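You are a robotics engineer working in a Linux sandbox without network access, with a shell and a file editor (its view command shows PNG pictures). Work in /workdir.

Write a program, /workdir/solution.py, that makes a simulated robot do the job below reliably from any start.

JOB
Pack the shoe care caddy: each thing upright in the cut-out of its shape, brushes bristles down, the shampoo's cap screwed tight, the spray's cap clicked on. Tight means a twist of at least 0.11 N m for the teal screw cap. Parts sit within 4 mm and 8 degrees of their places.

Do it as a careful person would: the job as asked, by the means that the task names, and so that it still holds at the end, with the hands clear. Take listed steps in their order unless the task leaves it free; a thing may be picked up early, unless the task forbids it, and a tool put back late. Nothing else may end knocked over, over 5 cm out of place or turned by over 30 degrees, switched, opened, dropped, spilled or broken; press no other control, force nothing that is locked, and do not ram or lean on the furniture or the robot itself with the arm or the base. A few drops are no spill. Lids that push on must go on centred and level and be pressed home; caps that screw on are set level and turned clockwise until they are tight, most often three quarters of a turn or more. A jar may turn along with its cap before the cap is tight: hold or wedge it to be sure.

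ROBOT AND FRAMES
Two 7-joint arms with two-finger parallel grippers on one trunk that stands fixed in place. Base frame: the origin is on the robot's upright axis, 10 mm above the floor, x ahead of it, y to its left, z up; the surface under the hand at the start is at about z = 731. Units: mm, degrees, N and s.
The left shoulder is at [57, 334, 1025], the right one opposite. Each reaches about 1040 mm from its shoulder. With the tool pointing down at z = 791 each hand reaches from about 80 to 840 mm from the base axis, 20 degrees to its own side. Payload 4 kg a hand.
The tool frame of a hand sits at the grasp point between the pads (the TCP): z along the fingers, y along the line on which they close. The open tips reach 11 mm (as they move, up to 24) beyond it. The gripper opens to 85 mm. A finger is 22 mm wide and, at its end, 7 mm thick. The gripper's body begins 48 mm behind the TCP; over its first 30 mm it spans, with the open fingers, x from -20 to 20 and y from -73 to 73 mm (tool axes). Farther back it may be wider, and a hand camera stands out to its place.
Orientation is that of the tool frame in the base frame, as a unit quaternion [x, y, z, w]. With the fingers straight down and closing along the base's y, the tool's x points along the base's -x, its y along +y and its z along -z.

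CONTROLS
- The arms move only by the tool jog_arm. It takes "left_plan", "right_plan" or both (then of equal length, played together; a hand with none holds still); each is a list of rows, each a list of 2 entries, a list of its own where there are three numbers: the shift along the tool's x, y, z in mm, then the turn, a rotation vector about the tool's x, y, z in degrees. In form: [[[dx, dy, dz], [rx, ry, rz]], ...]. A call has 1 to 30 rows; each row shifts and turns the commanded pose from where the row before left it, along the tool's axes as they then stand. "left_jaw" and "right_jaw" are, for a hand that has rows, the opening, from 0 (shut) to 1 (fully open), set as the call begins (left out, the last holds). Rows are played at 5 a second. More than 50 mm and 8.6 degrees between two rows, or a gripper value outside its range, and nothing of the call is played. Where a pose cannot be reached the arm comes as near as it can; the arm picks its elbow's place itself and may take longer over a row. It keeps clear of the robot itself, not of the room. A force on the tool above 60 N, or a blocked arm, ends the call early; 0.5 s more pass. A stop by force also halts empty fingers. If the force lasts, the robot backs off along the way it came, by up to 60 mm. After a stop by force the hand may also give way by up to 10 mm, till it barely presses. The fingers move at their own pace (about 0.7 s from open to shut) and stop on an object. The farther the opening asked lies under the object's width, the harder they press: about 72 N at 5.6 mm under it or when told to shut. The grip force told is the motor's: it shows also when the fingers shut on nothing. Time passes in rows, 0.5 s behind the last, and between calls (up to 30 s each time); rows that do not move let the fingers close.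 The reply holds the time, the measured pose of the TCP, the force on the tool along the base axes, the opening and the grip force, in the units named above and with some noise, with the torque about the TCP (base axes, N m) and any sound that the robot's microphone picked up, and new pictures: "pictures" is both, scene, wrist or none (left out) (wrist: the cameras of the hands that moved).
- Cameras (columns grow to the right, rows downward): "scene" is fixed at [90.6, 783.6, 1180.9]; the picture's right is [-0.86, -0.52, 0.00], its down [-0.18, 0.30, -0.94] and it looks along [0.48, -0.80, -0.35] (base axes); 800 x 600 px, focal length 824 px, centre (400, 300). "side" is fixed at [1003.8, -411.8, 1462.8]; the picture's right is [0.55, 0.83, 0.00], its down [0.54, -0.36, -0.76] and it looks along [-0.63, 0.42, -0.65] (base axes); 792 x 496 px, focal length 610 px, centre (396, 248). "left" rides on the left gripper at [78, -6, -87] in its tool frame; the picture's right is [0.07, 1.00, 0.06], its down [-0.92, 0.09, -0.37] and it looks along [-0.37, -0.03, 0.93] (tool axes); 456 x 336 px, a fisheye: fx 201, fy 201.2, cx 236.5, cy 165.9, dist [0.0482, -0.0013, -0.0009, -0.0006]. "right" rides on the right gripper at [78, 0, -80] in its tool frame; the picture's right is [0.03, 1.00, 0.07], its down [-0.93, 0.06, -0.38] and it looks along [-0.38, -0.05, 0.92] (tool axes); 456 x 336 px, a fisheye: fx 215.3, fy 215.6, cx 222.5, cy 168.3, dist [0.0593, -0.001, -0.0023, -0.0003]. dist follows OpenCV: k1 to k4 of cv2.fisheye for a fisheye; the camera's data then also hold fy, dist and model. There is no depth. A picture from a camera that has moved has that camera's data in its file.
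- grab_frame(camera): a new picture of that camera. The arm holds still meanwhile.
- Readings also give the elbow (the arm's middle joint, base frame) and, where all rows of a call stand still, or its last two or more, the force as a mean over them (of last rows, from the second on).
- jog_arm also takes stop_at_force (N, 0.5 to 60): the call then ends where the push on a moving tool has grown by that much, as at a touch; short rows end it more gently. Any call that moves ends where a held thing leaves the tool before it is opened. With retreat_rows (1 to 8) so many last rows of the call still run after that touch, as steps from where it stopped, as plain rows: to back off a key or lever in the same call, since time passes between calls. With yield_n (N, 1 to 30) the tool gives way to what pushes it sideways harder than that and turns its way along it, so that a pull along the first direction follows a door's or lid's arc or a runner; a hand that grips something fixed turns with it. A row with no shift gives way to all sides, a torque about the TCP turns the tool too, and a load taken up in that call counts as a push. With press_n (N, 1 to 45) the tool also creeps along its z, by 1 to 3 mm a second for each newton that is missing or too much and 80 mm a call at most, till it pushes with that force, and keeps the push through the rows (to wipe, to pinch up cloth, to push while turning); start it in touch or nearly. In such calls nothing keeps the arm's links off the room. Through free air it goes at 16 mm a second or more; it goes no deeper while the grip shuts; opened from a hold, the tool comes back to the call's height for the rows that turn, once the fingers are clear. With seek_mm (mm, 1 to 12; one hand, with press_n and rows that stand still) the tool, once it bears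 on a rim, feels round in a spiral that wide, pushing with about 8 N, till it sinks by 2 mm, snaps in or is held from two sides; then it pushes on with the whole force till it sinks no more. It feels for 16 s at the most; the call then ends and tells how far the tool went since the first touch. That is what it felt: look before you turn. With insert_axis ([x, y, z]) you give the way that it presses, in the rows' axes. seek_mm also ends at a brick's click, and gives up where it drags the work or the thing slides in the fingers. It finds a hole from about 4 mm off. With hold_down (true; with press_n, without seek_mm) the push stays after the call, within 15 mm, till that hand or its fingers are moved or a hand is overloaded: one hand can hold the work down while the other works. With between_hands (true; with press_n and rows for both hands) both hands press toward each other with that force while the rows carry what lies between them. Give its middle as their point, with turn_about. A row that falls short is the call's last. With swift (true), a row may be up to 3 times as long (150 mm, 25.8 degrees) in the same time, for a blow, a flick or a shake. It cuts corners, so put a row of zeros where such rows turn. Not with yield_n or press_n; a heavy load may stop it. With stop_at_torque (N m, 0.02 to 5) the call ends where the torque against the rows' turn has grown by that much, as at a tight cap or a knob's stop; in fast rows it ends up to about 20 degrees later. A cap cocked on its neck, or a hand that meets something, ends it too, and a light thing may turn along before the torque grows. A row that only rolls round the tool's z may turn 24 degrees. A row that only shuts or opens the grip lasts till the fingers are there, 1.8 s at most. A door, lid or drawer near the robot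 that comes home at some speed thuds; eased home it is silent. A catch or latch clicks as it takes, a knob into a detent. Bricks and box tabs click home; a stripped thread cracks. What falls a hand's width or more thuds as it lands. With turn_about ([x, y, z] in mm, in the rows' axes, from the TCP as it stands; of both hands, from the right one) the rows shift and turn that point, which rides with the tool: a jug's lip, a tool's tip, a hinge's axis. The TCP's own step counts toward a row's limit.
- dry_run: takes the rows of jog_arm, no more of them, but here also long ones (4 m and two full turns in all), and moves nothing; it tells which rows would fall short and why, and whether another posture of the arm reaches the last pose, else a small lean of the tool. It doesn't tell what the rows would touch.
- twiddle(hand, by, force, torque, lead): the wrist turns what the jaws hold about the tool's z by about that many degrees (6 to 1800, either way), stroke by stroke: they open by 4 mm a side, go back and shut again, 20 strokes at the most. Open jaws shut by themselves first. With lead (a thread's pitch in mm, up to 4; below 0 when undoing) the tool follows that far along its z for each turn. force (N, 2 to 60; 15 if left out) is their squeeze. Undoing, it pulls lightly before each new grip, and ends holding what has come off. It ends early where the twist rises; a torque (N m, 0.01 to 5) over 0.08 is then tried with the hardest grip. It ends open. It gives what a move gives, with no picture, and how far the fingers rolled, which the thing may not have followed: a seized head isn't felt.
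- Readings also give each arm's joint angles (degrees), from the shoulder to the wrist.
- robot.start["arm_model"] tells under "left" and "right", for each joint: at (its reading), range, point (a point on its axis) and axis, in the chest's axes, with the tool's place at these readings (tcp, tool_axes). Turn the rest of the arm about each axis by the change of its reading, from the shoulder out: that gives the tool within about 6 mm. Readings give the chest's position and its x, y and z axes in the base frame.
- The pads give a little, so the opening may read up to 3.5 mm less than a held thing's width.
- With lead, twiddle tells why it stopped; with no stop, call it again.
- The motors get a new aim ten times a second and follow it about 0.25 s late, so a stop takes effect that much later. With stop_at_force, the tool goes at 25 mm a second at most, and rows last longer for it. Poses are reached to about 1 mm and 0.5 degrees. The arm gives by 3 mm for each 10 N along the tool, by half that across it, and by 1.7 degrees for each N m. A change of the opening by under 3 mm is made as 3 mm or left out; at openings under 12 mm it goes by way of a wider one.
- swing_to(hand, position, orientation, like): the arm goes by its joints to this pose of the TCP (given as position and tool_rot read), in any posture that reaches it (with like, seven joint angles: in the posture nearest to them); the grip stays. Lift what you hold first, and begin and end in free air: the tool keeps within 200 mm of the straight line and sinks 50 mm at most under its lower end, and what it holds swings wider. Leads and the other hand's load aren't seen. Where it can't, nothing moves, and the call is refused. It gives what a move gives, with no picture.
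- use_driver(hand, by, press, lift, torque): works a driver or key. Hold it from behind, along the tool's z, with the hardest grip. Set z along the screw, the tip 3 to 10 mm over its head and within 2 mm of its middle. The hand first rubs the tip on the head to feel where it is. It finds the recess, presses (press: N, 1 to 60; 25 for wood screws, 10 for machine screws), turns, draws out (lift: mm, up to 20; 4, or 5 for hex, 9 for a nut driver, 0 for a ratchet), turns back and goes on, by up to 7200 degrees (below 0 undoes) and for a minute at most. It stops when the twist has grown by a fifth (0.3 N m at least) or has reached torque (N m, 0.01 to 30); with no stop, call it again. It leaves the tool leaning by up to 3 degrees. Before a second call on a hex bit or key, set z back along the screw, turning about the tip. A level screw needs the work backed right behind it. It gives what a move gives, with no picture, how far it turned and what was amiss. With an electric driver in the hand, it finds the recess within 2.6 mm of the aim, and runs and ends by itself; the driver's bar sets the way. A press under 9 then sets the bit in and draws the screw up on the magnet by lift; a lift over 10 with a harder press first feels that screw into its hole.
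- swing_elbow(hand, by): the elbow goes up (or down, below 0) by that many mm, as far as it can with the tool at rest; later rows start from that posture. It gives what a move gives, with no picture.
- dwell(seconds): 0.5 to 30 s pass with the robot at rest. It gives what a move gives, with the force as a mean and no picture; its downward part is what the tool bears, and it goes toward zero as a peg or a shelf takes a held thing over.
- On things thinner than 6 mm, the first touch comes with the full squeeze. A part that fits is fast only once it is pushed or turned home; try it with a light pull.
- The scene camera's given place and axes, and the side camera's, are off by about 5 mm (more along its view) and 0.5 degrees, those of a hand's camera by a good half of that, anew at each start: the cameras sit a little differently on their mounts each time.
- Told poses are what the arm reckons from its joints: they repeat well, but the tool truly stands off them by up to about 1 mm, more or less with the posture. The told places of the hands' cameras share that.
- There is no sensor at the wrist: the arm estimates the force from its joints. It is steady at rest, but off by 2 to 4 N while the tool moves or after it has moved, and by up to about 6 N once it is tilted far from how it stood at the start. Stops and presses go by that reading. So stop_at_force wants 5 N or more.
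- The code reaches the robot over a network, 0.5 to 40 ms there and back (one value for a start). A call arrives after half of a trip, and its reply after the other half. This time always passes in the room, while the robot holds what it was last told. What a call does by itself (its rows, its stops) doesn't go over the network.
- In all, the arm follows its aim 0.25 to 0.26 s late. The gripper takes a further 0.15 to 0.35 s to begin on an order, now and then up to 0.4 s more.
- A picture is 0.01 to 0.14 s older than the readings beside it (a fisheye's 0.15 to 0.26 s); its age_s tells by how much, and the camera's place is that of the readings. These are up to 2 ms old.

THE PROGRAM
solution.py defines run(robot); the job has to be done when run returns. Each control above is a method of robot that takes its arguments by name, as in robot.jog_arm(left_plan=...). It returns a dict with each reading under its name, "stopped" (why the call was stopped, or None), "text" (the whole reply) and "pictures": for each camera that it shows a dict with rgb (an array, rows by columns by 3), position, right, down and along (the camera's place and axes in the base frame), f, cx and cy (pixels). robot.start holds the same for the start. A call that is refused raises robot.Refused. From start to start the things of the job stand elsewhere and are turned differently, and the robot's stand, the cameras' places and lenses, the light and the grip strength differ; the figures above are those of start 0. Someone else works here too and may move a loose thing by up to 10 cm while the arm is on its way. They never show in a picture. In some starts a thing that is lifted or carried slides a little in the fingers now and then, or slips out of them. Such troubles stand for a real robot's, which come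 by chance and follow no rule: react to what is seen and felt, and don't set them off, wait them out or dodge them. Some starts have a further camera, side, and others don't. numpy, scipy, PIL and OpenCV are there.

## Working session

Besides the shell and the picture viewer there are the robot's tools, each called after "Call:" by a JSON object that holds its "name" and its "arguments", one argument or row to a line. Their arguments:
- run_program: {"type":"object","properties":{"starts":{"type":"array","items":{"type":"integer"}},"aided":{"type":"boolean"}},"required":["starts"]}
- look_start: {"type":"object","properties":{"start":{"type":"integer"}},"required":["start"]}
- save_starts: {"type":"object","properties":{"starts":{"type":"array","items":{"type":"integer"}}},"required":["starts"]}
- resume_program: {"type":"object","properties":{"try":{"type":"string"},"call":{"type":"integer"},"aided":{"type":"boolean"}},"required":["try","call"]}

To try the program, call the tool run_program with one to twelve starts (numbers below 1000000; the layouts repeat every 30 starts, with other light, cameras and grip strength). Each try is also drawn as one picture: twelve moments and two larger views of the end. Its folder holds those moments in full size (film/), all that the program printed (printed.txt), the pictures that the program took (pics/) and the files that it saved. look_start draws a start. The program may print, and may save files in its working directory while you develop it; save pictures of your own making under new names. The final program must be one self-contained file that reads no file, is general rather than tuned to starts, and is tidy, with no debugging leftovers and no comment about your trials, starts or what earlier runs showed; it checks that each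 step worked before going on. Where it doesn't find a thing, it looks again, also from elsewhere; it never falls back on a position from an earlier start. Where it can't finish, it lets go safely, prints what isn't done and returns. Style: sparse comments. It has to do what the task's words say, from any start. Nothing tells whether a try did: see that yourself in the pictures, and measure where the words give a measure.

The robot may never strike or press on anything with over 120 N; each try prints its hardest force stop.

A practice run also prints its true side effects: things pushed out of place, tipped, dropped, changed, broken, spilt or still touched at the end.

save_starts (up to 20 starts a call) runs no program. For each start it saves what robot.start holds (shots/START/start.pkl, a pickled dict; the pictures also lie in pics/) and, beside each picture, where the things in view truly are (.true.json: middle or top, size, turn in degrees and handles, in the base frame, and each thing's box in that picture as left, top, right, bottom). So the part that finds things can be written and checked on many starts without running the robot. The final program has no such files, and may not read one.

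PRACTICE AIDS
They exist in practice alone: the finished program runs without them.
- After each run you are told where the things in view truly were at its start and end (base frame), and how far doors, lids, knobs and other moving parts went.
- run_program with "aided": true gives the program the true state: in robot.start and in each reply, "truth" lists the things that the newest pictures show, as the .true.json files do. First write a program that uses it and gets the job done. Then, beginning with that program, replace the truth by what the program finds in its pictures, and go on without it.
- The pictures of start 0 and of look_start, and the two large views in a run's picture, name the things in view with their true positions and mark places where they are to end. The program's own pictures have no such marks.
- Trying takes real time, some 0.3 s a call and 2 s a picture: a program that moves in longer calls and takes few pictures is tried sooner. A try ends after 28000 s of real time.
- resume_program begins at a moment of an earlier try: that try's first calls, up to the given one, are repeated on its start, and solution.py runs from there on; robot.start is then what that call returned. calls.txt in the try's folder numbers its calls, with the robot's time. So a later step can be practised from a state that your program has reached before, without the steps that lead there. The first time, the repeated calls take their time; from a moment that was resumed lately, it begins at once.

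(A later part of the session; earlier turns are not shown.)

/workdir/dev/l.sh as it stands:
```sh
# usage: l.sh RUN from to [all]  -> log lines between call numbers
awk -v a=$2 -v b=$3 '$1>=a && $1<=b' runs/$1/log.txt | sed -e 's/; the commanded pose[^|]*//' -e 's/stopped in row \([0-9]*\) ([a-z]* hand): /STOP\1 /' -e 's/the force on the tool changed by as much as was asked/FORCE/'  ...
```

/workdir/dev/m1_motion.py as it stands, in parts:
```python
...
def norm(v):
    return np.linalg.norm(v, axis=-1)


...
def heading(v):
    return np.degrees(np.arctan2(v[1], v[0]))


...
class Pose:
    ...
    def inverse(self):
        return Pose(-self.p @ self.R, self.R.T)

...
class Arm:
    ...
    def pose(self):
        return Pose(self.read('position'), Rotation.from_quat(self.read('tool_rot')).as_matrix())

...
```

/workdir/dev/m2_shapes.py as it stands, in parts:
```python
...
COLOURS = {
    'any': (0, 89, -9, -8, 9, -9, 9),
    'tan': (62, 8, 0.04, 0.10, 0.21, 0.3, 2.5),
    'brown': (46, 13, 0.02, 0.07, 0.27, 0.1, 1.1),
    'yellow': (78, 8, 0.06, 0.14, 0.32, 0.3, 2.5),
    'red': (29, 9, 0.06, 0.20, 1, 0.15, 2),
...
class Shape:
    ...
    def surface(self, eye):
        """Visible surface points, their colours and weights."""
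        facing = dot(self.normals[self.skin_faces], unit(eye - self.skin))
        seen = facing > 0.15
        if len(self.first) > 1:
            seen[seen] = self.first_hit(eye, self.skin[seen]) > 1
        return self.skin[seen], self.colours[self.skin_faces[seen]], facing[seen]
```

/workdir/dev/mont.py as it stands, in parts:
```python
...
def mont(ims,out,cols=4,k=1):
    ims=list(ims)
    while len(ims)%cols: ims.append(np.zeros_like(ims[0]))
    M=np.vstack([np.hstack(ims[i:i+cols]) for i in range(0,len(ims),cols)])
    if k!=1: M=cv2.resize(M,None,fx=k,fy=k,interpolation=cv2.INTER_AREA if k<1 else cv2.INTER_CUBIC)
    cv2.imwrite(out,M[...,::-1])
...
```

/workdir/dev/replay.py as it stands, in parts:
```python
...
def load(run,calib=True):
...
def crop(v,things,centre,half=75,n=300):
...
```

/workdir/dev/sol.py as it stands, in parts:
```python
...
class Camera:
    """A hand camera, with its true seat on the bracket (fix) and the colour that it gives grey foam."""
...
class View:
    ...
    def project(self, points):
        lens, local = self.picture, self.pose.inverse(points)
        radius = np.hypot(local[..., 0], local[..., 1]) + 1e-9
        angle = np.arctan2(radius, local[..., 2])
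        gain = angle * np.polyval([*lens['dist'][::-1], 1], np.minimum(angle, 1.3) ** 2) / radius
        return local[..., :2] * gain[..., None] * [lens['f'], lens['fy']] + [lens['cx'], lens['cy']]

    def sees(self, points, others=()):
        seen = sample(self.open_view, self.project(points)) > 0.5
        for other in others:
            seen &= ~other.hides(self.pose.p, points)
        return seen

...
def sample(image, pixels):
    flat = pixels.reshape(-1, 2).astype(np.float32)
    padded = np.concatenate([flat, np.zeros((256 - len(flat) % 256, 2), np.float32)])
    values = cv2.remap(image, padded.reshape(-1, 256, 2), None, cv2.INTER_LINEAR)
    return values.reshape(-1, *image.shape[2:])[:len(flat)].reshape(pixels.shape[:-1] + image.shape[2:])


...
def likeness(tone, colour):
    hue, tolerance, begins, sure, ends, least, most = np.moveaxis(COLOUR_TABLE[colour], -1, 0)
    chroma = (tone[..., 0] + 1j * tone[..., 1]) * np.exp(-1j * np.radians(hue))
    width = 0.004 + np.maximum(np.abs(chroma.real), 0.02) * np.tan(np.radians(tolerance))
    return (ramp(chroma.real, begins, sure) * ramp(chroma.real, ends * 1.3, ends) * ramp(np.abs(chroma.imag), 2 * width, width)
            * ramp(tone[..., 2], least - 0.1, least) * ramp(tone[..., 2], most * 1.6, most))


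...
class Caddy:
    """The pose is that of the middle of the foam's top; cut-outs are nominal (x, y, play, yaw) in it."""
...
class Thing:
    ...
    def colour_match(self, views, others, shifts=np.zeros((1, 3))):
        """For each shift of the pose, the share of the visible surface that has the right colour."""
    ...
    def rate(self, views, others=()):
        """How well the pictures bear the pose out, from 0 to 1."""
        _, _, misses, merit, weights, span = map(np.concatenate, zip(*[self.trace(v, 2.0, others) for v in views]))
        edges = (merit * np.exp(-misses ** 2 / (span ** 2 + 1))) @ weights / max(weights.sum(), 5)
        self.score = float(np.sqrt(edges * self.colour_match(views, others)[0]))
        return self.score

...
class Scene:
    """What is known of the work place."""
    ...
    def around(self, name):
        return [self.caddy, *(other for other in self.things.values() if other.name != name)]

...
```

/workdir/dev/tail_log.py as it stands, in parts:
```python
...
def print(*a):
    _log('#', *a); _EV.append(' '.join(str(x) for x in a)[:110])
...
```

```bash
cd /workdir; sh dev/l.sh 015_start8 45 545 | grep -v "< track\|< refit 1.00\|< refit 0.9\|STOP.* FORCE" | cut -c1-200
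```

```text
 53 120.7 < examine spray can at [ 548.8 -407.2 736. ] tilt 0 sc 0.56 | err [-0.2 -0.2 0. ] tilt 0 yaw 0.0 belief 0.56 
 53 120.7 < survey scale 0.926 acket 0.85 ampoo 0.72 stick 0.67 brush 0.75 raser 0.84 x tin 0.73 brush 0.80 w cap 0.86 y can 0.56 y cap 0.84
 53 120.7 > advance === eraser
 62 143.5 < examine eraser at [498.6 110.5 698.5] tilt 0 sc 0.84 | err [-0.4 0.5 0.5] tilt 0 yaw 2.1 belief 0.84 
 62 143.5 > reach_for right cost 1.0 w 21.5 grasp [ 0. 0. 44.] lean 0/0 end [692. -85. 694.]
 72 158.5 < see_hold 0.96 vs pose [-0.47 -0.12 0.18] [ 0.1 -2.2 -0. ] vs seems [-0.47 -0.12 0.18] [ 0.1 -2.2 -0. ] err [ 0.4 -0.4 0.6] tilt 0 yaw -0.3
 74 161.2 < see_hold 0.90 vs pose [-0.13 -0.02 0.2 ] [ 0.1 -0.1 0. ] vs seems [0.34 0.1 0.02] [0. 2.2 0.1] err [ 0.6 -0.7 -0.1] tilt 0 yaw 0.5
 77 165.0 < lower eraser gap 10.2 off [-0.02 0.21]
 81 170.9 < lower eraser gap -0.8 off [0.45 0.29]
 81 170.9 < insert True gap -0.8
 83 173.8 > advance === eraser
 91 188.5 < examine eraser at [692.6 -85.7 709.5] tilt 0 sc 0.93 | err [ 0.6 0.3 -0.5] tilt 0 yaw -0.4 belief 0.93 goal miss [ 0.1 0.2 -0.3]
 91 188.5 > advance === oval brush
 99 209.1 < examine oval brush at [581.1 139.4 699.2] tilt 0 sc 0.79 | err [-0.9 0.4 0.2] tilt 0 yaw -0.1 belief 0.79 
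 99 209.1 > reach_for left cost 2.0 w 28.9 grasp [ 0. 0. 41.] lean 0/0 end [707. -2. 694.]
 108 218.2 < see_hold 0.83 vs pose [-0.5 0.32 -0.18] [ 0.1 -0.5 -0.1] vs seems [-0.5 0.32 -0.18] [ 0.1 -0.5 -0.1] err [-0.3 -0.1 -0.4] tilt 0 yaw 0.1
 110 221.2 < see_hold 0.75 vs pose [1.25 0.26 1.24] [ 0.1 1.2 -0. ] vs seems [ 1.75 -0.06 1.41] [0. 1.7 0.1] err [-0.6 -0.1 1.2] tilt 0 yaw 0.0
 113 226.4 < lower oval brush gap -0.3 off [0.46 0.75]
 113 226.4 < insert True gap -0.3
 115 229.4 > advance === oval brush
 122 249.7 < examine oval brush at [706.5 -0.4 710.6] tilt 0 sc 0.89 | err [-0.5 0.6 0.6] tilt 0 yaw -0.2 belief 0.89 goal miss [-0. -0.4 0.3]
 122 249.7 > advance === sole brush
 130 269.1 < examine sole brush at [ 541.5 -261.1 700.5] tilt 8 sc 0.90 | err [ 0.5 -1.1 1.5] tilt 0 yaw -0.1 belief 0.90 
 130 269.1 > reach_for right cost 3.0 w 28.7 grasp [ 0. 0. 50.] lean 8/0 end [654. -11. 694.]
 139 278.9 < see_hold 0.95 vs pose [ 0.48 0.19 -0.46] [0.1 0.3 0.3] vs seems [ 0.48 0.19 -0.46] [0.1 0.3 0.3] err [ 0.1 -0.6 1.4] tilt 0 yaw -0.2
 141 281.6 < see_hold 0.90 vs pose [ 0.94 0.01 -0.92] [0.1 0.6 0.1] vs seems [ 0.46 -0.17 -0.46] [ 0. 0.4 -0.1] err [ 0.5 -0.5 0.7] tilt 2 yaw -0.3
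 144 287.2 < lower sole brush gap 0.5 off [0.47 0.45]
 144 287.2 < insert True gap 0.5
 146 290.1 > advance === sole brush
 153 303.0 < examine sole brush at [655. -10.4 710.7] tilt 0 sc 0.85 | err [-0. -0.4 0.7] tilt 0 yaw -0.2 belief 0.85 goal miss [ 0.6 -0.1 -0.1]
 153 303.0 > advance === wax tin
 161 322.2 < examine wax tin at [505.8 11.3 697. ] tilt 0 sc 0.79 | err [-0.2 0.3 -0. ] tilt 0 yaw 0.0 belief 0.79 
 161 322.2 > reach_for right cost 0.8 w 49.3 grasp [ 0. 0. 38.] lean 0/0 end [ 652. -153. 694.]
 171 330.5 < see_hold 0.69 vs pose [ 0.11 0.05 -0.62] [ 0. 0.3 -0. ] vs seems [ 0.11 0.05 -0.62] [ 0. 0.3 -0. ] err [0.5 0.2 0. ] tilt 0 yaw 0.0
 173 332.8 < see_hold 0.77 vs pose [ 0.11 0.2 -1.09] [ 0. 0.3 -0. ] vs seems [ 0. 0.14 -0.47] [ 0. 0. -0.] err [ 0.3 -1. -0.4] tilt 0 yaw 0.0
 176 338.3 < lower wax tin gap -0.8 off [-0.15 0.41]
 176 338.3 < insert True gap -0.8
 178 341.2 > advance === wax tin
 185 358.9 < examine wax tin at [ 652.1 -151.6 708.5] tilt 0 sc 0.82 | err [ 0.1 -0.6 0.5] tilt 0 yaw 0.0 belief 0.82 goal miss [ 0.9 -0.2 0.3]
 185 358.9 > advance === whitener stick
 193 376.9 < examine whitener stick at [788.2 128. 718.8] tilt 0 sc 0.72 | err [ 0.2 0. -0.2] tilt 0 yaw -0.1 belief 0.72 
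 193 376.9 > reach_for right cost 6.0 w 21.5 grasp [ 0. -8. 53.] lean 30/30 end [ 740. -117. 694.]
 203 395.0 < see_hold 0.62 vs pose [0.65 0.03 0.31] [0. 1.2 0. ] vs seems [0.65 0.03 0.31] [0. 1.2 0. ] err [ 0.4 -0.2 -0.7] tilt 0 yaw -0.1
 205 398.0 < see_hold 0.64 vs pose [ 0.47 -0.04 0.28] [0.1 0.8 0.1] vs seems [-0.18 -0.06 -0.03] [ 0. -0.4 0. ] err [-0.3 -0.4 -0.9] tilt 0 yaw -0.3
 208 403.6 < lower whitener stick gap -0.9 off [ 0.77 -0.17]
 208 403.6 < insert True gap -0.9
 210 406.4 > advance === whitener stick
 217 422.5 < refit 0.81 n 3 [697.52 -72.95 707.07] yaw 82.80
 217 422.5 < examine whitener stick at [ 740.9 -117. 730.5] tilt 0 sc 0.69 | err [-0.1 -0. 0.5] tilt 0 yaw -0.5 belief 0.69 goal miss [ 0.4 -0.4 0.1]
 217 422.5 > advance === lace packet
 223 437.2 < examine lace packet at [ 760.9 -273.5 708.9] tilt 0 sc 0.84 | err [-0.1 -0.5 -0.1] tilt 0 yaw -0.9 belief 0.84 
 223 437.2 > reach_for right cost 0.1 w 30.7 grasp [ 0. 0. 55.] lean 0/0 end [ 734. -171. 694.]
 227 440.8 ! SETBACK the lace packet is no longer where it was
 229 443.1 > advance === lace packet
 235 457.4 < examine lace packet at [ 678.1 -232.6 708.7] tilt 0 sc 0.86 | err [ 0.1 -0.6 -0.3] tilt 0 yaw -0.4 belief 0.86 
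 242 474.3 < examine lace packet at [ 678.2 -232.9 708.8] tilt 0 sc 0.82 | err [ 0.2 -0.9 -0.2] tilt 0 yaw -0.4 belief 0.82 
 242 474.3 > reach_for right cost 0.1 w 30.7 grasp [ 0. 0. 55.] lean 0/0 end [ 734. -171. 694.]
 252 484.0 < see_hold 0.85 vs pose [-0.38 0.1 -0.21] [-0. -1. 0.] vs seems [-0.38 0.1 -0.21] [-0. -1. 0.] err [ 0. -0. -0.1] tilt 0 yaw -0.5
 254 486.6 < see_hold 0.92 vs pose [ 0.22 0.07 -0.21] [-0. 0.4 0. ] vs seems [ 0.6 -0.03 0. ] [ 0. 1.4 -0. ] err [-0.1 -0.3 0.2] tilt 0 yaw -0.2
 257 492.4 < lower lace packet gap -0.7 off [ 0.42 -0.07]
 257 492.4 < insert True gap -0.7
 259 495.4 > advance === lace packet
 266 513.1 < examine lace packet at [ 733.7 -171. 720. ] tilt 0 sc 0.86 | err [-0.3 -0. 0. ] tilt 0 yaw -0.3 belief 0.86 goal miss [-0.5 -0.3 -0.1]
 266 513.1 > advance === shampoo
 274 529.2 < examine shampoo at [699.3 192.4 729.3] tilt 0 sc 0.79 | err [0.3 0.4 0.3] tilt 0 yaw -0.1 belief 0.79 
 274 529.2 > reach_for left cost 6.0 w 47.5 grasp [ 0. -4. 71.] lean 15/15 end [756. 6. 694.]
 283 539.1 < see_hold 0.84 vs pose [-0.36 0.18 -0.4 ] [-0.1 -0.5 -0.1] vs seems [-0.36 0.18 -0.4 ] [-0.1 -0.5 -0.1] err [ 0.3 -0.2 0.6] tilt 0 yaw -0.1
 285 541.5 < see_hold 0.74 vs pose [0.14 0.01 0.82] [-0.1 -0.8 -0. ] vs seems [ 0.5 -0.17 1.22] [ 0. -0.3 0. ] err [ 0.2 -0. 3.5] tilt 0 yaw -0.4
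 288 547.0 < lower shampoo gap 4.2 off [-0.05 -0.23]
 292 551.4 < lower shampoo gap 4.2 off [ 0.44 -0.16]
 296 555.7 < lower shampoo gap 4.1 off [ 0.25 -0.05]
 300 560.0 < lower shampoo gap 4.1 off [ 0.04 -0.05]
 304 564.4 < lower shampoo gap 4.2 off [-0.19 -0.09]
 308 569.7 < lower shampoo gap 4.2 off [0.45 0.66]
 309 570.5 < insert False gap 4.2
 311 572.7 < see_hold 0.78 vs pose [-0.96 0.2 -0.17] [-0. -0.4 -0. ] vs seems [-0.61 0.02 0.22] [0.1 0.1 0. ] err [1.2 0. 1.8] tilt 0 yaw -0.4
 314 577.8 < lower shampoo gap 1.5 off [0.42 0.33]
 314 577.8 < insert True gap 1.5
 316 580.5 > advance === shampoo
 322 590.0 < examine shampoo at [755.4 8.1 740.1] tilt 0 sc 0.72 | err [-0.6 0.1 0.1] tilt 0 yaw -0.4 belief 0.72 goal miss [-0.6 0.4 -0. ]
 322 590.0 > advance === screw cap
 329 608.4 < examine screw cap at [588.8 220.6 690.5] tilt 0 sc 0.86 | err [-0.2 -0.4 -0.5] tilt 0 yaw 0.0 belief 0.86 
 329 608.4 > reach_for left cost 3.5 w 23.3 grasp [ 5. 0. 31.] lean 15/15 end [755. 8. 775.]
 338 616.6 < see_hold 0.71 vs pose [-0.12 -0.06 0.03] [-0. -0.2 -0. ] vs seems [-0.12 -0.06 0.03] [-0. -0.2 -0. ] err [-0.5 -0.4 -1. ] tilt 0 yaw 0.0
 341 621.2 < see_hold 0.66 vs pose [0.29 0.01 0.2 ] [ 0. -0.8 0. ] vs seems [0.41 0.07 0.16] [ 0. -0.6 0. ] err [-0.4 0.2 -0.5] tilt 0 yaw 0.0
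 344 625.9 < lower screw cap gap 4.5 off [0.14 0.45]
 344 625.9 < insert True gap 4.5
 346 628.2 > advance === screw cap
 352 635.8 < examine screw cap at [755.8 7.7 788.1] tilt 0 sc 0.76 | err [-0.2 -0.3 -0.9] tilt 0 yaw 0.0 belief 0.76 goal miss [-0.1 -0. 4.8]
 352 635.8 > reach_for left cost 6.9 w 23.3 grasp [ 4. 0. 27.] lean 15/15 end [756. 8. 780.]
 381 711.7 ! jog_a l 25 {press_n: 6, stop_at_torque: 0.3} [751.2 7.6 805.7] yaw 173.4 [ -2. -15.] F [-2. 1.9 2.1] T [-0.18 -0.07 0. ] w 23.5 49.4 STOP9 TORQUE
 383 714.1 < holds_twist (None, np.False_)
 412 797.5 ! jog_a l 25 {press_n: 6, stop_at_torque: 0.3} [751.6 7.7 802.6] yaw -176.0 [ 1. -15.] F [-0.9 1.9 0.8] T [-0.36 -0.15 0.03] w 23.9 49.7 STOP5 TORQUE
 414 800.2 < holds_twist (None, np.False_)
 418 806.1 ! jog_a l 25 {press_n: 6, stop_at_torque: 0.3} [751.8 7. 802. ] yaw -174.4 [ 1. -15.] F [-2. 0.6 2. ] T [-0.25 -0.17 0.05] w 23.9 49.5 STOP5 TORQUE
 420 808.6 < holds_twist (None, np.True_)
 420 808.6 > advance === screw cap
 427 817.5 < examine screw cap at [757. 7.6 783.4] tilt 0 sc 0.73 | err [-0. -0.4 -0.6] tilt 0 yaw 0.0 belief 0.73 goal miss [ 0.3 -0.3 0.2]
 427 817.5 > advance === spray can
 436 838.5 < examine spray can at [ 549. -407.5 736.4] tilt 0 sc 0.56 | err [-0. -0.5 0.4] tilt 0 yaw 0.0 belief 0.56 
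 436 838.5 > reach_for right cost 2.1 w 36.9 grasp [-4. 0. 84.] lean 15/15 end [748. -60. 694.]
 445 850.5 < see_hold 0.54 vs pose [-1.55 -0.02 -0.11] [-0. -1. 0.] vs seems [-1.55 -0.02 -0.11] [-0. -1. 0.] err [ 0.3 -0.6 0.4] tilt 0 yaw 0.0
 447 856.8 < see_hold 0.50 vs pose [-0.18 0.1 2.4 ] [ 0.1 -1.6 -0. ] vs seems [1.37 0.12 2.51] [ 0.1 -0.6 -0. ] err [ 0.2 -1. 3.7] tilt 1 yaw 0.0
 447 856.8 < refit 0.87 n 1 [696.68 -71. 706.21] yaw 81.86
 450 862.0 < lower spray can gap 1.7 off [ 0.29 -0.51]
 450 862.0 < insert True gap 1.7
 452 864.9 > advance === spray can
 459 882.2 < examine spray can at [748. -60.4 748. ] tilt 0 sc 0.57 | err [ 1. -1.4 1. ] tilt 0 yaw 0.0 belief 0.57 goal miss [0.4 0.3 0.1]
 459 882.2 > advance === spray cap
 467 898.6 < examine spray cap at [ 653.8 -403.6 696.2] tilt 0 sc 0.88 | err [-0.2 0.4 -0.8] tilt 0 yaw 0.0 belief 0.88 
 467 898.6 > reach_for right cost 2.1 w 36.3 grasp [-4. 0. 32.] lean 15/15 end [748. -60. 779.]
 476 909.3 < see_hold 0.81 vs pose [-0.46 -0. -0.57] [ 0. -1.5 -0. ] vs seems [-0.46 -0. -0.57] [ 0. -1.5 -0. ] err [-0.2 -0.5 -1.2] tilt 0 yaw 0.0
 478 915.1 < see_hold 0.75 vs pose [ 0.38 -0.02 -0.96] [ 0. -1.5 -0. ] vs seems [ 0.84 -0.02 -0.4 ] [ 0. 0. -0.] err [ 0.9 -1. -0.4] tilt 0 yaw 0.0
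 481 922.1 < lower spray cap gap 0.6 off [-0.32 0.45]
 482 923.0 < insert True gap 0.5
 484 925.8 > advance === spray cap
 491 938.0 < examine spray cap at [747.3 -59.3 792.3] tilt 0 sc 0.76 | err [ 0.3 -0.3 -0.7] tilt 0 yaw 0.0 belief 0.76 goal miss [0.9 0.2 0.8]
 491 938.0 > press_home None
 496 946.8 ! jog_a r 6 {press_n: 30} [755.4 -52.3 832.2] yaw -149.7 [ 8. -14.] F [-2.6 2.3 29. ] T [0.02 0.88 0.14] w 0.0 14.8 heard: snap 
 497 948.1 ! jog_a r 3 {} [746.6 -61.8 844.4] yaw -150.1 [ 6. -12.] F [ 1.7 -0.3 0.2] T [0.08 0.93 0.16] w 4.0 0.1 STOP3 the held thing left the tool
 497 948.1 > advance === spray cap
 503 956.2 < examine spray cap at [747.7 -59.8 791.6] tilt 0 sc 0.78 | err [-0.3 0.2 -0.4] tilt 0 yaw 0.0 belief 0.78 goal miss [ 0. -0.3 -0.3]
 513 973.4 < review [spray can]
 513 973.4 > advance === spray can
 528 1005.8 < examine spray can at [748.5 -60.3 751.2] tilt 180 sc 0.25 | err [ 0.5 -0.3 4.2] tilt 0 yaw 0.0 belief 0.18 goal miss [ 0.1 -0.5 110.2]
 528 1005.8 > sweep left
 541 1030.7 > sweep right
```

View /workdir/runs/015_start8/film.png

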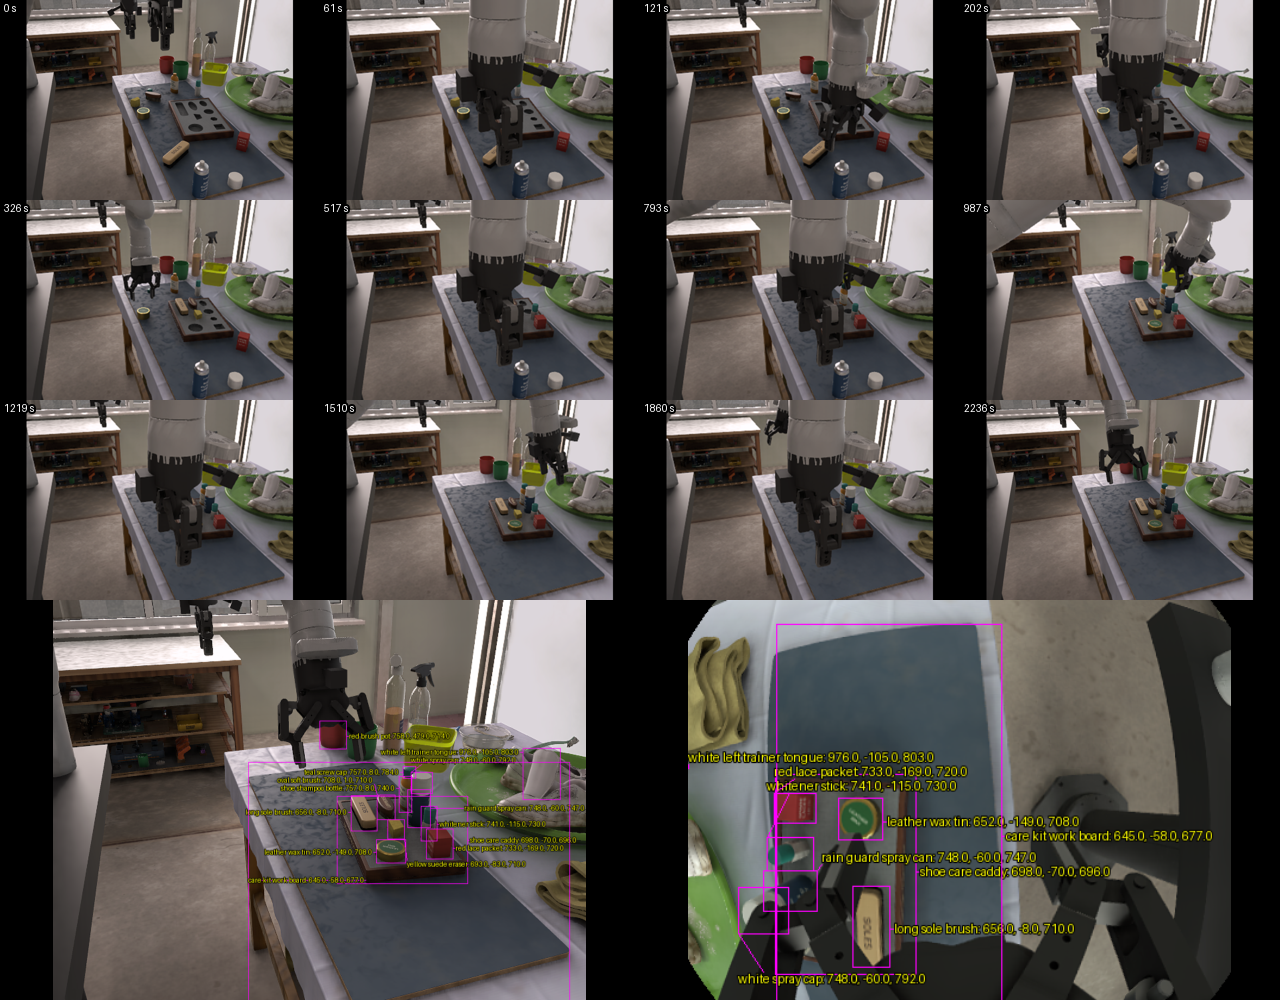

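```bash
cd /workdir && awk '$1>=478 && $1<=497' runs/015_start8/log.txt | grep -v look | cut -c1-290; awk '$1>=408 && $1<=421' runs/015_start8/log.txt | grep -v look | cut -c1-200; ls runs/015_start8/pics | sed -n '120,150p' | tr '\n' ' '; cat dev/mont.py; cat dev/replay.py
```

```text
 478  915.1 < see_hold 0.75 vs pose [ 0.38 -0.02 -0.96] [ 0.  -1.5 -0. ] vs seems [ 0.84 -0.02 -0.4 ] [ 0.  0. -0.]  err [ 0.9 -1.  -0.4] tilt 0 yaw 0.0
 478  915.1 < refit 0.97 n 1 [698.43 -70.75 706.95] yaw 82.00
 479  916.0 .   jog_a r 1 {'stop_at_force': 6} [742.8 -58.3 842.9] yaw -22.7 [ -6. -14.] F [0.3 1.4 3.2] T [-0.14  0.51  0.13] w 37.6 18.9 | q [ 18.  66. -30.  40.  41.  71. 117.]
 480  916.8 .   jog_a r 1 {'stop_at_force': 6} [743.8 -58.5 840. ] yaw -23.1 [ -6. -13.] F [0.1 1.  3.6] T [-0.02  0.47  0.18] w 37.6 18.6 | q [ 18.  66. -30.  39.  41.  72. 117.]
 481  922.1 !   jog_a r 25 {'stop_at_force': 6} [743.8 -58.2 811.7] yaw -23.3 [ -6. -14.] F [2.4 0.5 4.2] T [0.02 0.8  0.32] w 37.6 19.2 stopped in row 24 (right hand): the force on the tool changed by as much as was asked; the commanded pose now lies on the row's line, as far along as  | 
 481  922.1 < lower spray cap gap 0.6 off [-0.32  0.45]
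 482  923.0 .   jog_a r 2 {'press_n': 10} [743.8 -58.2 811.6] yaw -23.3 [ -6. -14.] F [1.8 0.7 8.1] T [0.05 0.81 0.31] w 37.6 19.1 | q [ 18.  68. -29.  42.  41.  68. 115.]
 482  923.0 < insert True gap 0.5
 483  924.8 .   jog_a r 2 {'right_jaw': 0.61} [743.7 -58.3 811.6] yaw -23.3 [ -6. -14.] F [2.1 0.7 3.1] T [0.   0.77 0.32] w 51.7 0.0 | q [ 18.  68. -29.  41.  41.  68. 115.]
 484  925.8 .   jog_a r 2 {} [742.7 -58.1 847.5] yaw -23.3 [ -6. -14.] F [1.  1.2 1.9] T [-0.05  0.64  0.26] w 51.7 0.0 | q [ 18.  66. -29.  39.  40.  72. 117.]
 484  925.8 > advance === spray cap
 485  930.0 .   jog_a r 18 {'right_jaw': 1.0} [758.4 -80.3 911.2] yaw -119.7 [-21. -21.] F [-0.2  1.1  2.8] T [0.09 0.48 0.08] w 85.3 0.0 | q [30. 64. -7. 32. 36. 79. 23.]
 487  933.1 .   jog_a r 13 {'right_jaw': 1.0} [ 697.6 -112.7  870.7] yaw -90.1 [ 21. -21.] F [-0.9  1.7  2.1] T [-0.35  0.4  -0.06] w 85.3 0.2 | q [-10.  50. -39.  83.  28.  30.  58.]
 489  935.3 .   swing r 0 {'by': 32.14} [ 697.5 -112.7  870.7] yaw -90.1 [ 21. -21.] F [0.1 0.9 1.5] T [-0.13  0.49  0.16] w 85.3 0.0 | q [  1.  45. -18.  83.  -6.  28.  83.]
 490  938.0 .   jog_a r 11 {'right_jaw': 1.0} [ 763.9 -149.4  850.1] yaw -150.0 [ 22. -21.] F [1.6 1.7 1.8] T [-0.35  0.65  0.27] w 85.3 0.0 | q [  5.  52.  -4.  70. -26.  37.  42.]
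 491  938.0 < refit 1.00 n 3 [697.58 -70.56 706.51] yaw 81.93
 491  938.0 < examine spray cap at [747.3 -59.3 792.3] tilt 0 sc 0.76 | err [ 0.3 -0.3 -0.7] tilt 0 yaw 0.0 belief 0.76 goal miss [0.9 0.2 0.8]
 491  938.0 > press_home None
 492  939.9 .   jog_a r 6 {'right_jaw': 0.05} [750.9 -56.7 847.9] yaw -150.0 [  8. -13.] F [-0.1 -0.2  1.8] T [-0.02  0.53  0.08] w 4.4 0.0 | q [ 25.  60.  12.  48. -15.  59.  16.]
 493  939.9 < track spray cap at [747.4 -59.6 792.3] tilt 0 sc 0.76 | err [ 0.4 -0.6 -0.7] tilt 0 yaw 0.0
 494  943.3 !   jog_a r 13 {'stop_at_force': 6} [750.6 -57.3 833.6] yaw -150.0 [  8. -13.] F [2.1 0.8 2.2] T [-0.06  0.91  0.11] w 0.0 40.8 stopped in row 13 (right hand): the force on the tool changed by as much as was asked; the commanded pose now lies on the row's line, as far along as 
 495  945.1 .   jog_a r 6 {'press_n': 18} [753.1 -52.8 833.1] yaw -149.8 [  8. -14.] F [-1.4  2.  17.6] T [0.13 0.89 0.02] w 0.0 14.8 | q [ 25.  60.  11.  50. -15.  56.  17.]
 496  946.8 !   jog_a r 6 {'press_n': 30} [755.4 -52.3 832.2] yaw -149.7 [  8. -14.] F [-2.6  2.3 29. ] T [0.02 0.88 0.14] w 0.0 14.8 heard: snap | q [ 24.  60.  11.  49. -15.  55.  17.]
 497  948.1 !   jog_a r 3 {} [746.6 -61.8 844.4] yaw -150.1 [  6. -12.] F [ 1.7 -0.3  0.2] T [0.08 0.93 0.16] w 4.0 0.1 stopped in row 3 (right hand): the held thing left the tool; the commanded pose is now the measured one | q [ 24.  60.  12.  47. -14.  61.  16.]
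 497  948.1 > advance === spray cap
 408  788.1 .   jog_a l 2 {'left_jaw': 0.44} [754.8  11.9 802.8] yaw 119.9 [-13.  -8.] F [-1.3  0.   0.3] T [ 0.07 -0.13  0.16] w 38.0 0.0 | q [ 18.  70. -10.  34.   0.  64.  39.]
 409  792.9 .   jog_a l 21 {} [750.2   5.9 799.7] yaw -165.2 [  4. -14.] F [-0.6  0.6 -0.3] T [-0.09 -0.08 -0.11] w 38.0 0.2 | q [ 32.  71.  15.  32.  -4.  68. -42.]
 410  793.6 .   jog_a l 1 {} [752.3   6.3 802.9] yaw -165.2 [  4. -15.] F [-1.3  0.1  0.9] T [-0.01 -0.02 -0.14] w 38.0 0.1 | q [ 33.  70.  15.  33.  -4.  67. -43.]
 411  795.7 .   jog_a l 2 {'left_jaw': 0.19} [752.2   6.4 802.5] yaw -165.2 [  4. -15.] F [-1.2  0.7  1.3] T [-0.07  0.   -0.19] w 23.9 49.4 | q [ 33.  70.  15.  33.  -4.  67. -43.]
 412  797.5 !   jog_a l 25 {'press_n': 6, 'stop_at_torque': 0.3} [751.6   7.7 802.6] yaw -176.0 [  1. -15.] F [-0.9  1.9  0.8] T [-0.36 -0.15  0.03] w 23.9 49.7 stopped in row 5 (left hand): the torqu
 413  798.6 .   jog_a l 3 {} [751.5   7.9 802.6] yaw -179.7 [  0. -15.] F [-0.6  0.8  1.6] T [-0.18 -0.04  0.14] w 23.9 49.6 | q [ 31.  67.  11.  39.  -3.  61. -27.]
 414  800.2 .   jog_a l 2 {'left_jaw': 0.44} [751.5   7.8 802.5] yaw 180.0 [  0. -15.] F [-1.7  1.2  1.4] T [-0.25 -0.17  0.09] w 37.6 0.1 | q [ 31.  67.  10.  39.  -3.  61. -27.]
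 414  800.2 < holds_twist (None, np.False_)
 415  801.7 .   jog_a l 5 {} [751.8   5.9 804.9] yaw -165.0 [  4. -15.] F [0.  1.2 0.4] T [-0.16 -0.04 -0.03] w 37.6 0.1 | q [ 33.  70.  15.  31.  -4.  68. -43.]
 416  802.6 .   jog_a l 1 {} [751.8   7.2 802.2] yaw -165.0 [  4. -14.] F [-0.8  0.9  1. ] T [-0.19 -0.24  0.07] w 37.6 0.1 | q [ 32.  70.  15.  32.  -4.  68. -43.]
 417  804.6 .   jog_a l 2 {'left_jaw': 0.19} [751.5   6.7 802.1] yaw -165.0 [  4. -14.] F [-1.6  0.8  1.4] T [-0.18 -0.25  0.05] w 23.9 49.1 | q [ 32.  70.  15.  32.  -4.  68. -43.]
 418  806.1 !   jog_a l 25 {'press_n': 6, 'stop_at_torque': 0.3} [751.8   7.  802. ] yaw -174.4 [  1. -15.] F [-2.   0.6  2. ] T [-0.25 -0.17  0.05] w 23.9 49.5 stopped in row 5 (left hand): the torqu
 419  807.2 .   jog_a l 3 {} [752.2   7.6 802. ] yaw -178.3 [  0. -15.] F [-0.5  0.6  0.3] T [-0.19 -0.15  0.59] w 23.9 49.4 | q [ 31.  68.  11.  38.  -3.  61. -28.]
 420  808.6 .   jog_a l 2 {'left_jaw': 0.44} [751.4   7.7 802. ] yaw -179.4 [  0. -15.] F [-0.7  0.7 -0.2] T [-0.11 -0.15  0.04] w 38.0 0.0 | q [ 31.  68.  10.  38.  -3.  62. -27.]
 420  808.6 < holds_twist (None, np.True_)
 420  808.6 > advance === screw cap
 421  809.5 .   jog_a l 2 {} [751.8   8.1 852.5] yaw -179.4 [  0. -15.] F [-0.3  2.3 -1.1] T [-0.18  0.08 -0.36] w 38.0 0.1 | q [ 30.  65.  10.  35.  -3.  67. -27.]
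1064_left.png 1067_left.json 1067_left.png 1071_right.json 1071_right.png 1073_right.json 1073_right.png 1075_right.json 1075_right.png 1078_right.json 1078_right.png 107_right.json 107_right.png 1081_left.json 1081_left.png 1083_left.json 1083_left.png 1085_left.json 1085_left.png 1087_left.json 1087_left.png 1090_left.json 1090_left.png 1093_right.json 1093_right.png 1095_right.json 1095_right.png 1097_right.json 1097_right.png 1099_right.json 1099_right.png import pickle,numpy as np,cv2,sys
def mont(ims,out,cols=4,k=1):
    ims=list(ims)
    while len(ims)%cols: ims.append(np.zeros_like(ims[0]))
    M=np.vstack([np.hstack(ims[i:i+cols]) for i in range(0,len(ims),cols)])
    if k!=1: M=cv2.resize(M,None,fx=k,fy=k,interpolation=cv2.INTER_AREA if k<1 else cv2.INTER_CUBIC)
    cv2.imwrite(out,M[...,::-1])
if __name__=='__main__':
    S=pickle.load(open(sys.argv[1]+'/rec.pkl','rb'))
    sel=eval('S['+sys.argv[2]+']') if len(sys.argv)>2 else S
    mont([x['pic']['rgb'] for x in sel],'viz/a.png',5 if len(sel)>12 else 4 if len(sel)>6 else 3,0.8 if len(sel)>12 else 1)
import sys,pickle,glob,os,time; sys.path.insert(0,'/workdir/dev')
from sol import *
import sol
from mont import mont
np.set_printoptions(suppress=True,precision=2,linewidth=200)
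TN={'shampoo':'shoe shampoo bottle','spray can':'rain guard spray can','whitener stick':'whitener stick','lace packet':'red lace packet','sole brush':'long sole brush','oval brush':'oval soft brush','eraser':'yellow suede eraser','wax tin':'leather wax tin','screw cap':'teal screw cap','spray cap':'white spray cap'}
RUNS=['runs/011_start19']+sorted(glob.glob('runs/012_start*'))
def load(run,calib=True):
    S=pickle.load(open(run+'/rec.pkl','rb'))
    cams={s:Camera(None) for s in ('left','right')}
    views=[View(cams[x['side']],x['pic'],Pose(*x['tool']),x['opening']) for x in S]
    T=S[-1]['truth']; c=T['shoe care caddy']; s=(c['size'][0]+c['size'][1])/470
    cad=Caddy(Pose(np.r_[c['centre'][:2],c['foot_top_z'][0]+26*s],rz(c['yaw'])),s)
    if calib:
        cad.calibrate(views[:18],(8,5,3,2)); cad.find_cutouts(views[:18]); cad.calibrate(views[:18],(3,2,2,1.5)); cad.balance(views[:18])
    return views,cad,T,s
def true_pose(T,name):
    t=T[TN[name]]
    return Pose(np.r_[t['centre'][:2],T['shoe care caddy']['foot_top_z'][0]],rz(t['yaw'])),t['tilt']
def err(th,T):
    t=T[TN[th.name]];c=th.corners
    mid=th.centre
    return '%-15s sc %.2f d %s tilt %3.0f/%-3.0f yaw %5.1f'%(th.name,th.score,(mid-t['centre']).round(1),th.pose.tilt,t['tilt'],wrap(heading(th.pose.R[:,0])-t['yaw'],th.kind.symmetry) if th.kind.symmetry and t['tilt']<45 else 0)
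def crop(v,things,centre,half=75,n=300):
    uv=v.project(centre); k=n/2/(half*v.picture['f']/norm(centre-v.pose.p))
    M=np.array([[k,0,n/2-k*uv[0]],[0,k,n/2-k*uv[1]]])
    im=cv2.warpAffine(v.picture['rgb'],M,(n,n),flags=cv2.INTER_CUBIC)
    im=(255*(im/255)**.8).astype(np.uint8)
    for th in things:
        for q in v.project(th.pose(th.shape.contour(th.pose.inverse(v.pose.p))[0]))*k+M[:,2]:
            cv2.circle(im,tuple((q*16).round().astype(int)),8,(255,0,255),-1,cv2.LINE_AA,4)
    return im
def load20():
    S=[x for x in pickle.load(open('runs/005_start20/shots.pkl','rb')) if x['cam']!='scene']
    cams={s:Camera(None) for s in ('left','right')}
    V=[View(cams[x['cam']],x['pic'],Pose(np.array(x['state'][x['cam']+'_position']),Rotation.from_quat(x['state'][x['cam']+'_tool_rot']).as_matrix()),85.) for x in S]
    T=S[-1]['truth']; c=T['shoe care caddy']; s=842/780
    cad=Caddy(Pose(np.r_[c['centre'][:2],c['foot_top_z'][0]+26*s],rz(c['yaw'])),s)
    cad.calibrate(V,(8,5,3,2)); cad.find_cutouts(V); cad.calibrate(V,(3,2,2,1.5)); cad.balance(V)
    return V,[x['tag'] for x in S],cad,T
```

```bash
cd /workdir && cat > dev/rec.py <<'EOF'
from replay import *
class Rec:
    def __init__(s,run):
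        s.run='runs/'+run; d=s.d=pickle.load(open(s.run+'/rec.pkl','rb')); s.r={x['n']:x for x in d['rec']}; s.cams={}
        for k,(p,R,g) in d['cams'].items():
            c=s.cams[k]=Camera(None); c.fix=Pose(p,R); c.grey=g
    def view(s,n):
        x=s.r[n]; pic=dict(x['pic']); pic['rgb']=np.ascontiguousarray(cv2.imread('%s/pics/%03d_%s.png'%(s.run,n,x['side']))[...,::-1])
        return View(s.cams[x['side']],pic,Pose(*x['tool']),x['opening'])
    def ns(s,a,b): return [n for n in s.r if a<=n<=b]
    def views(s,a,b): return [s.view(n) for n in s.ns(a,b)]
    def scene(s,n):
        n=min(k for k in s.r if k>=n); x=s.r[n]; d=s.d['scene']; sc=Scene.__new__(Scene)
        sc.caddy=Caddy(Pose(*x['cad']),d['scale']); sc.caddy.cutouts=d['cutouts']; sc.board=Pose(*d['board'][:2]); sc.board_half=d['board'][2]; sc.clutter=d['clutter']; sc.capped=set()
        sc.things={k:Thing(k,d['scale'],Pose(*v)) for k,v in x['things'].items()}
        return sc
EOF
cat > dev/t1.py <<'EOF'
from rec import *
r=Rec('015_start8'); ims=[]
for a,b in ((428,436),(453,459),(506,513)):
    sc=r.scene(b+1); th=sc.things['spray can']; V=r.views(a,b)
    for v in V:
        o=sc.around('spray can')
        pts,col,w=th.shape.surface(th.pose.inverse(v.pose.p)); P=th.pose(pts); k=v.sees(P,o)
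        t=sample(v.tone,v.project(P))
        out=[]
        for c in set(col):
            m=k&(col==c)
            if m.sum()>2:
                q=np.median(t[m],0); out.append('%s n%d hue %.0f sat %.3f br %.2f like %.2f'%(list(COLOURS)[c],m.sum(),heading(q),norm(q[:2]),q[2],likeness(t[m],c).mean()))
        print(a,'rate %.2f col %.2f'%(th.rate([v],o),th.colour_match([v],o)[0]),out)
        ims.append(crop(v,[th],th.centre))
mont(ims,'viz/a.png',5)
EOF
python dev/t1.py
```

```text
[ WARN:0@0.381] global loadsave.cpp:275 findDecoder imread_('runs/015_start8/pics/430_right.png'): can't open/read file: check file path/integrity
Traceback (most recent call last):
  File "/workdir/dev/t1.py", line 4, in <module>
    sc=r.scene(b+1); th=sc.things['spray can']; V=r.views(a,b)
                                                  ~~~~~~~^^^^^
  File "/workdir/dev/rec.py", line 11, in views
    def views(s,a,b): return [s.view(n) for n in s.ns(a,b)]
                              ~~~~~~^^^
  File "/workdir/dev/rec.py", line 8, in view
    x=s.r[n]; pic=dict(x['pic']); pic['rgb']=np.ascontiguousarray(cv2.imread('%s/pics/%03d_%s.png'%(s.run,n,x['side']))[...,::-1])
                                                                  ~~~~~~~~~~~~~~~~~~~~~~~~~~~~~~~~~~~~~~~~~~~~~~~~~~~~~^^^^^^^^^^
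TypeError: 'NoneType' object is not subscriptable
```

View /workdir/viz/a.png

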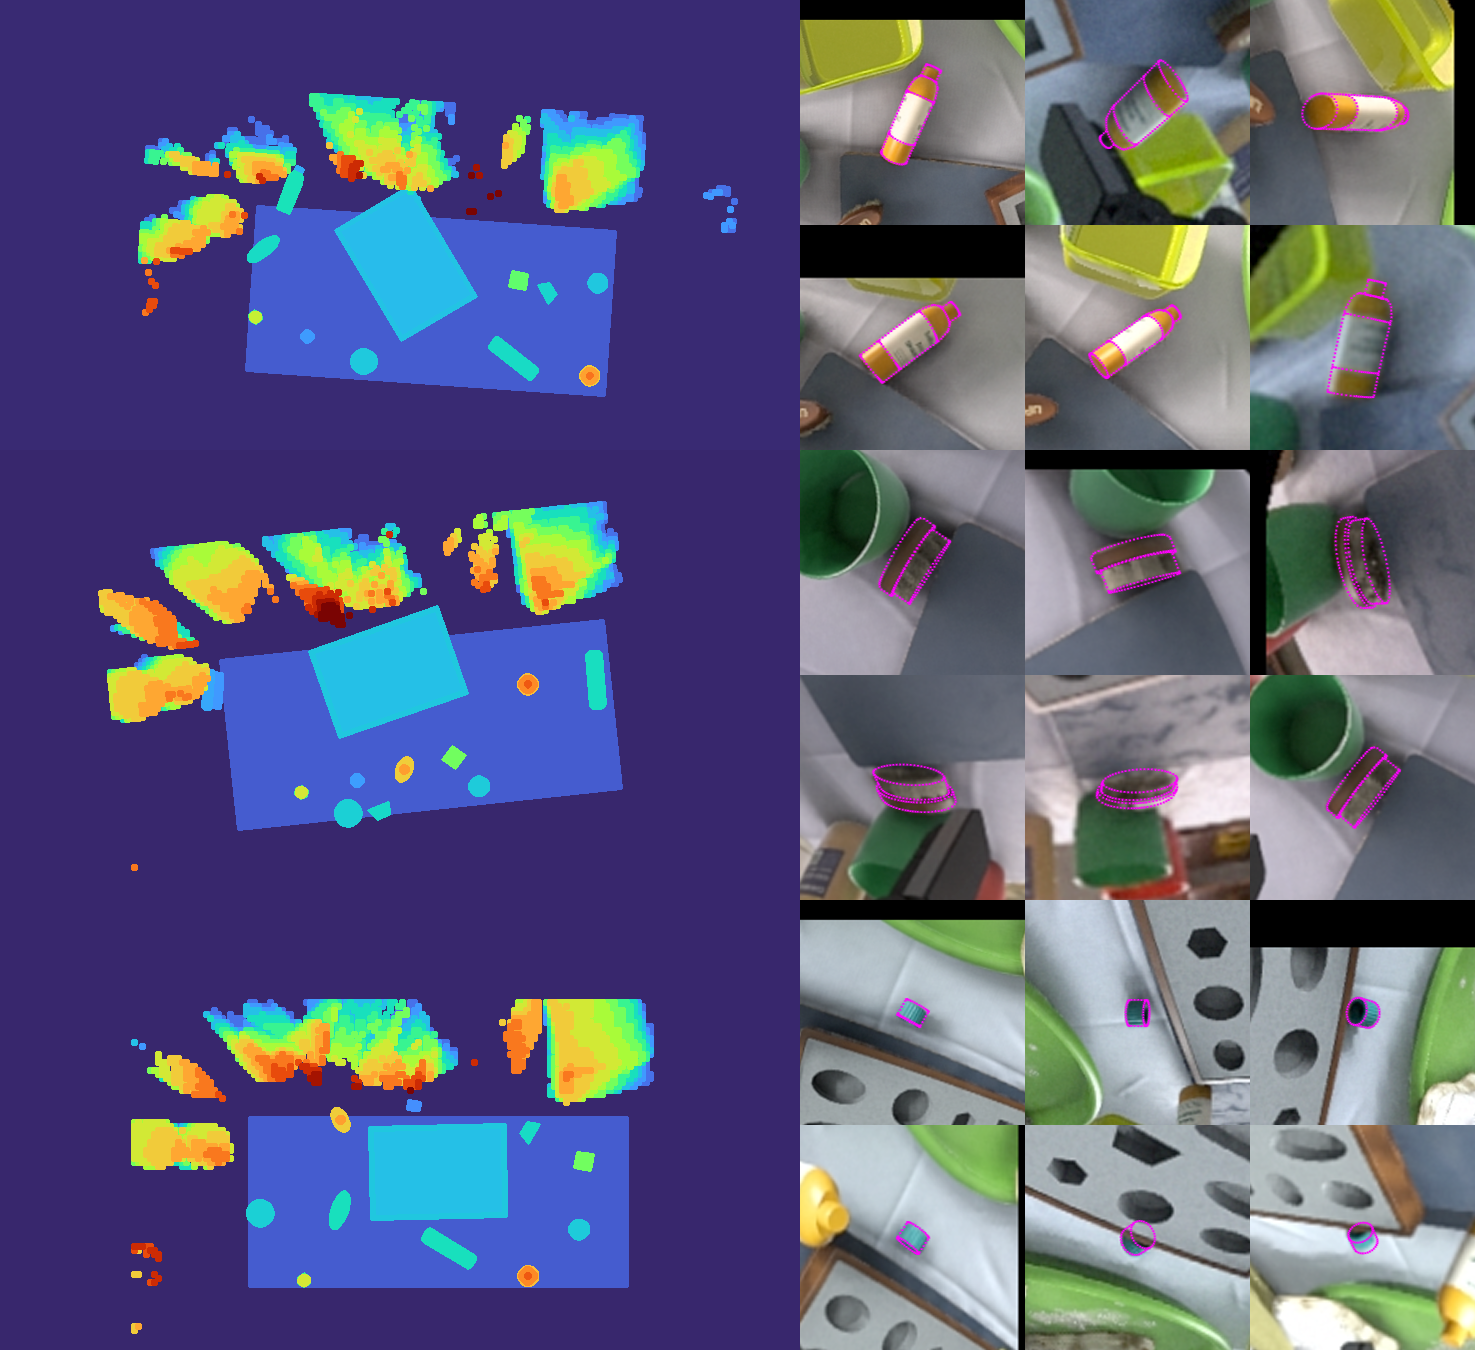

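```bash
cd /workdir && ls runs/015_start8/pics/*.png | sed 's/.*\///; s/_.*//' | sort -n | tr '\n' ' '; du -sh runs/015_start8; df -h /workdir | tail -1; ls -la runs/012_start100/rec.pkl runs/015_start8
```

```text
000 000 000 000 007 009 012 016 020 023 025 027 030 033 038 042 045 049 051 053 056 058 062 066 069 073 077 080 084 086 089 092 094 107 109 114 117 121 123 125 128 130 133 135 143 147 149 153 155 158 161 163 165 168 170 178 180 183 186 188 192 196 198 200 203 205 213 215 218 222 225 227 231 233 235 238 240 248 250 253 255 257 260 262 264 268 270 272 275 277 280 283 285 287 290 292 300 302 305 309 312 314 316 318 320 323 325 352 360 362 364 366 369 372 374 376 378 381 384 391 393 395 397 400 402 471 473 475 478 481 485 487 489 491 494 496 503 505 508 511 514 517 519 521 523 526 528 536 539 542 544 550 552 554 556 558 560 562 564 566 568 571 573 575 577 580 584 586 588 590 593 596 599 601 604 607 609 611 614 617 620 622 624 627 631 633 635 637 640 643 645 647 649 651 653 655 659 661 663 665 668 671 673 675 677 680 682 684 686 689 693 695 697 699 702 704 706 709 712 716 718 720 722 724 727 729 732 734 736 739 742 745 747 749 752 755 757 759 761 765 768 770 772 774 777 779 781 783 786 789 791 793 795 797 799 803 806 808 810 812 815 818 820 822 825 828 830 832 835 838 843 845 847 849 852 854 856 859 862 865 867 870 872 874 876 879 881 883 886 889 892 894 896 898 901 904 906 908 911 914 916 918 920 923 926 929 931 933 936 938 940 943 946 949 951 953 955 957 959 962 964 966 968 971 975 977 979 981 984 987 989 991 994 997 999 1001 1003 1006 1009 1011 1013 1015 1018 1020 1023 1025 1028 1031 1033 1035 1038 1040 1042 1045 1047 1049 1051 1054 1057 1059 1061 1064 1067 1071 1073 1075 1078 1081 1083 1085 1087 1090 1093 1095 1097 1099 1102 1104 1106 1108 1111 1114 1116 1118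 1120 1122 1124 1127 1129 1132 1134 1136 1138 1140 1142 1144 1147 1150 1152 1154 1156 1159 1162 1164 1166 1169 1172 1174 1176 1179 1183 1187 1189 1191 1194 1197 1199 1201 1204 1207 1210 1212 1214 1216 94M	runs/015_start8
/dev/vda        252G  2.4G   79G   3% /
-rw-r--r-- 1 agent agent 12960535 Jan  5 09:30 runs/012_start100/rec.pkl

runs/015_start8:
total 3392
drwxr-xr-x  4 agent agent    4096 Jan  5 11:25 .
drwxr-xr-x 39 agent agent    4096 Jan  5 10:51 ..
-rw-r--r--  1 agent agent   25042 Jan  1  1970 calls.txt
drwxr-xr-x  2 agent agent    4096 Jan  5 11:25 film
-rw-r--r--  1 agent agent 1461766 Jan  1  1970 film.png
-rw-r--r--  1 agent agent  164999 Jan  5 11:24 log.txt
drwxr-xr-x  2 agent agent   36864 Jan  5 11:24 pics
-rw-r--r--  1 agent agent    1367 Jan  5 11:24 printed.txt
-rw-r--r--  1 agent agent 1657215 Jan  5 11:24 rec.pkl
-rw-r--r--  1 agent agent   94735 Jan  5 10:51 solution.py
```

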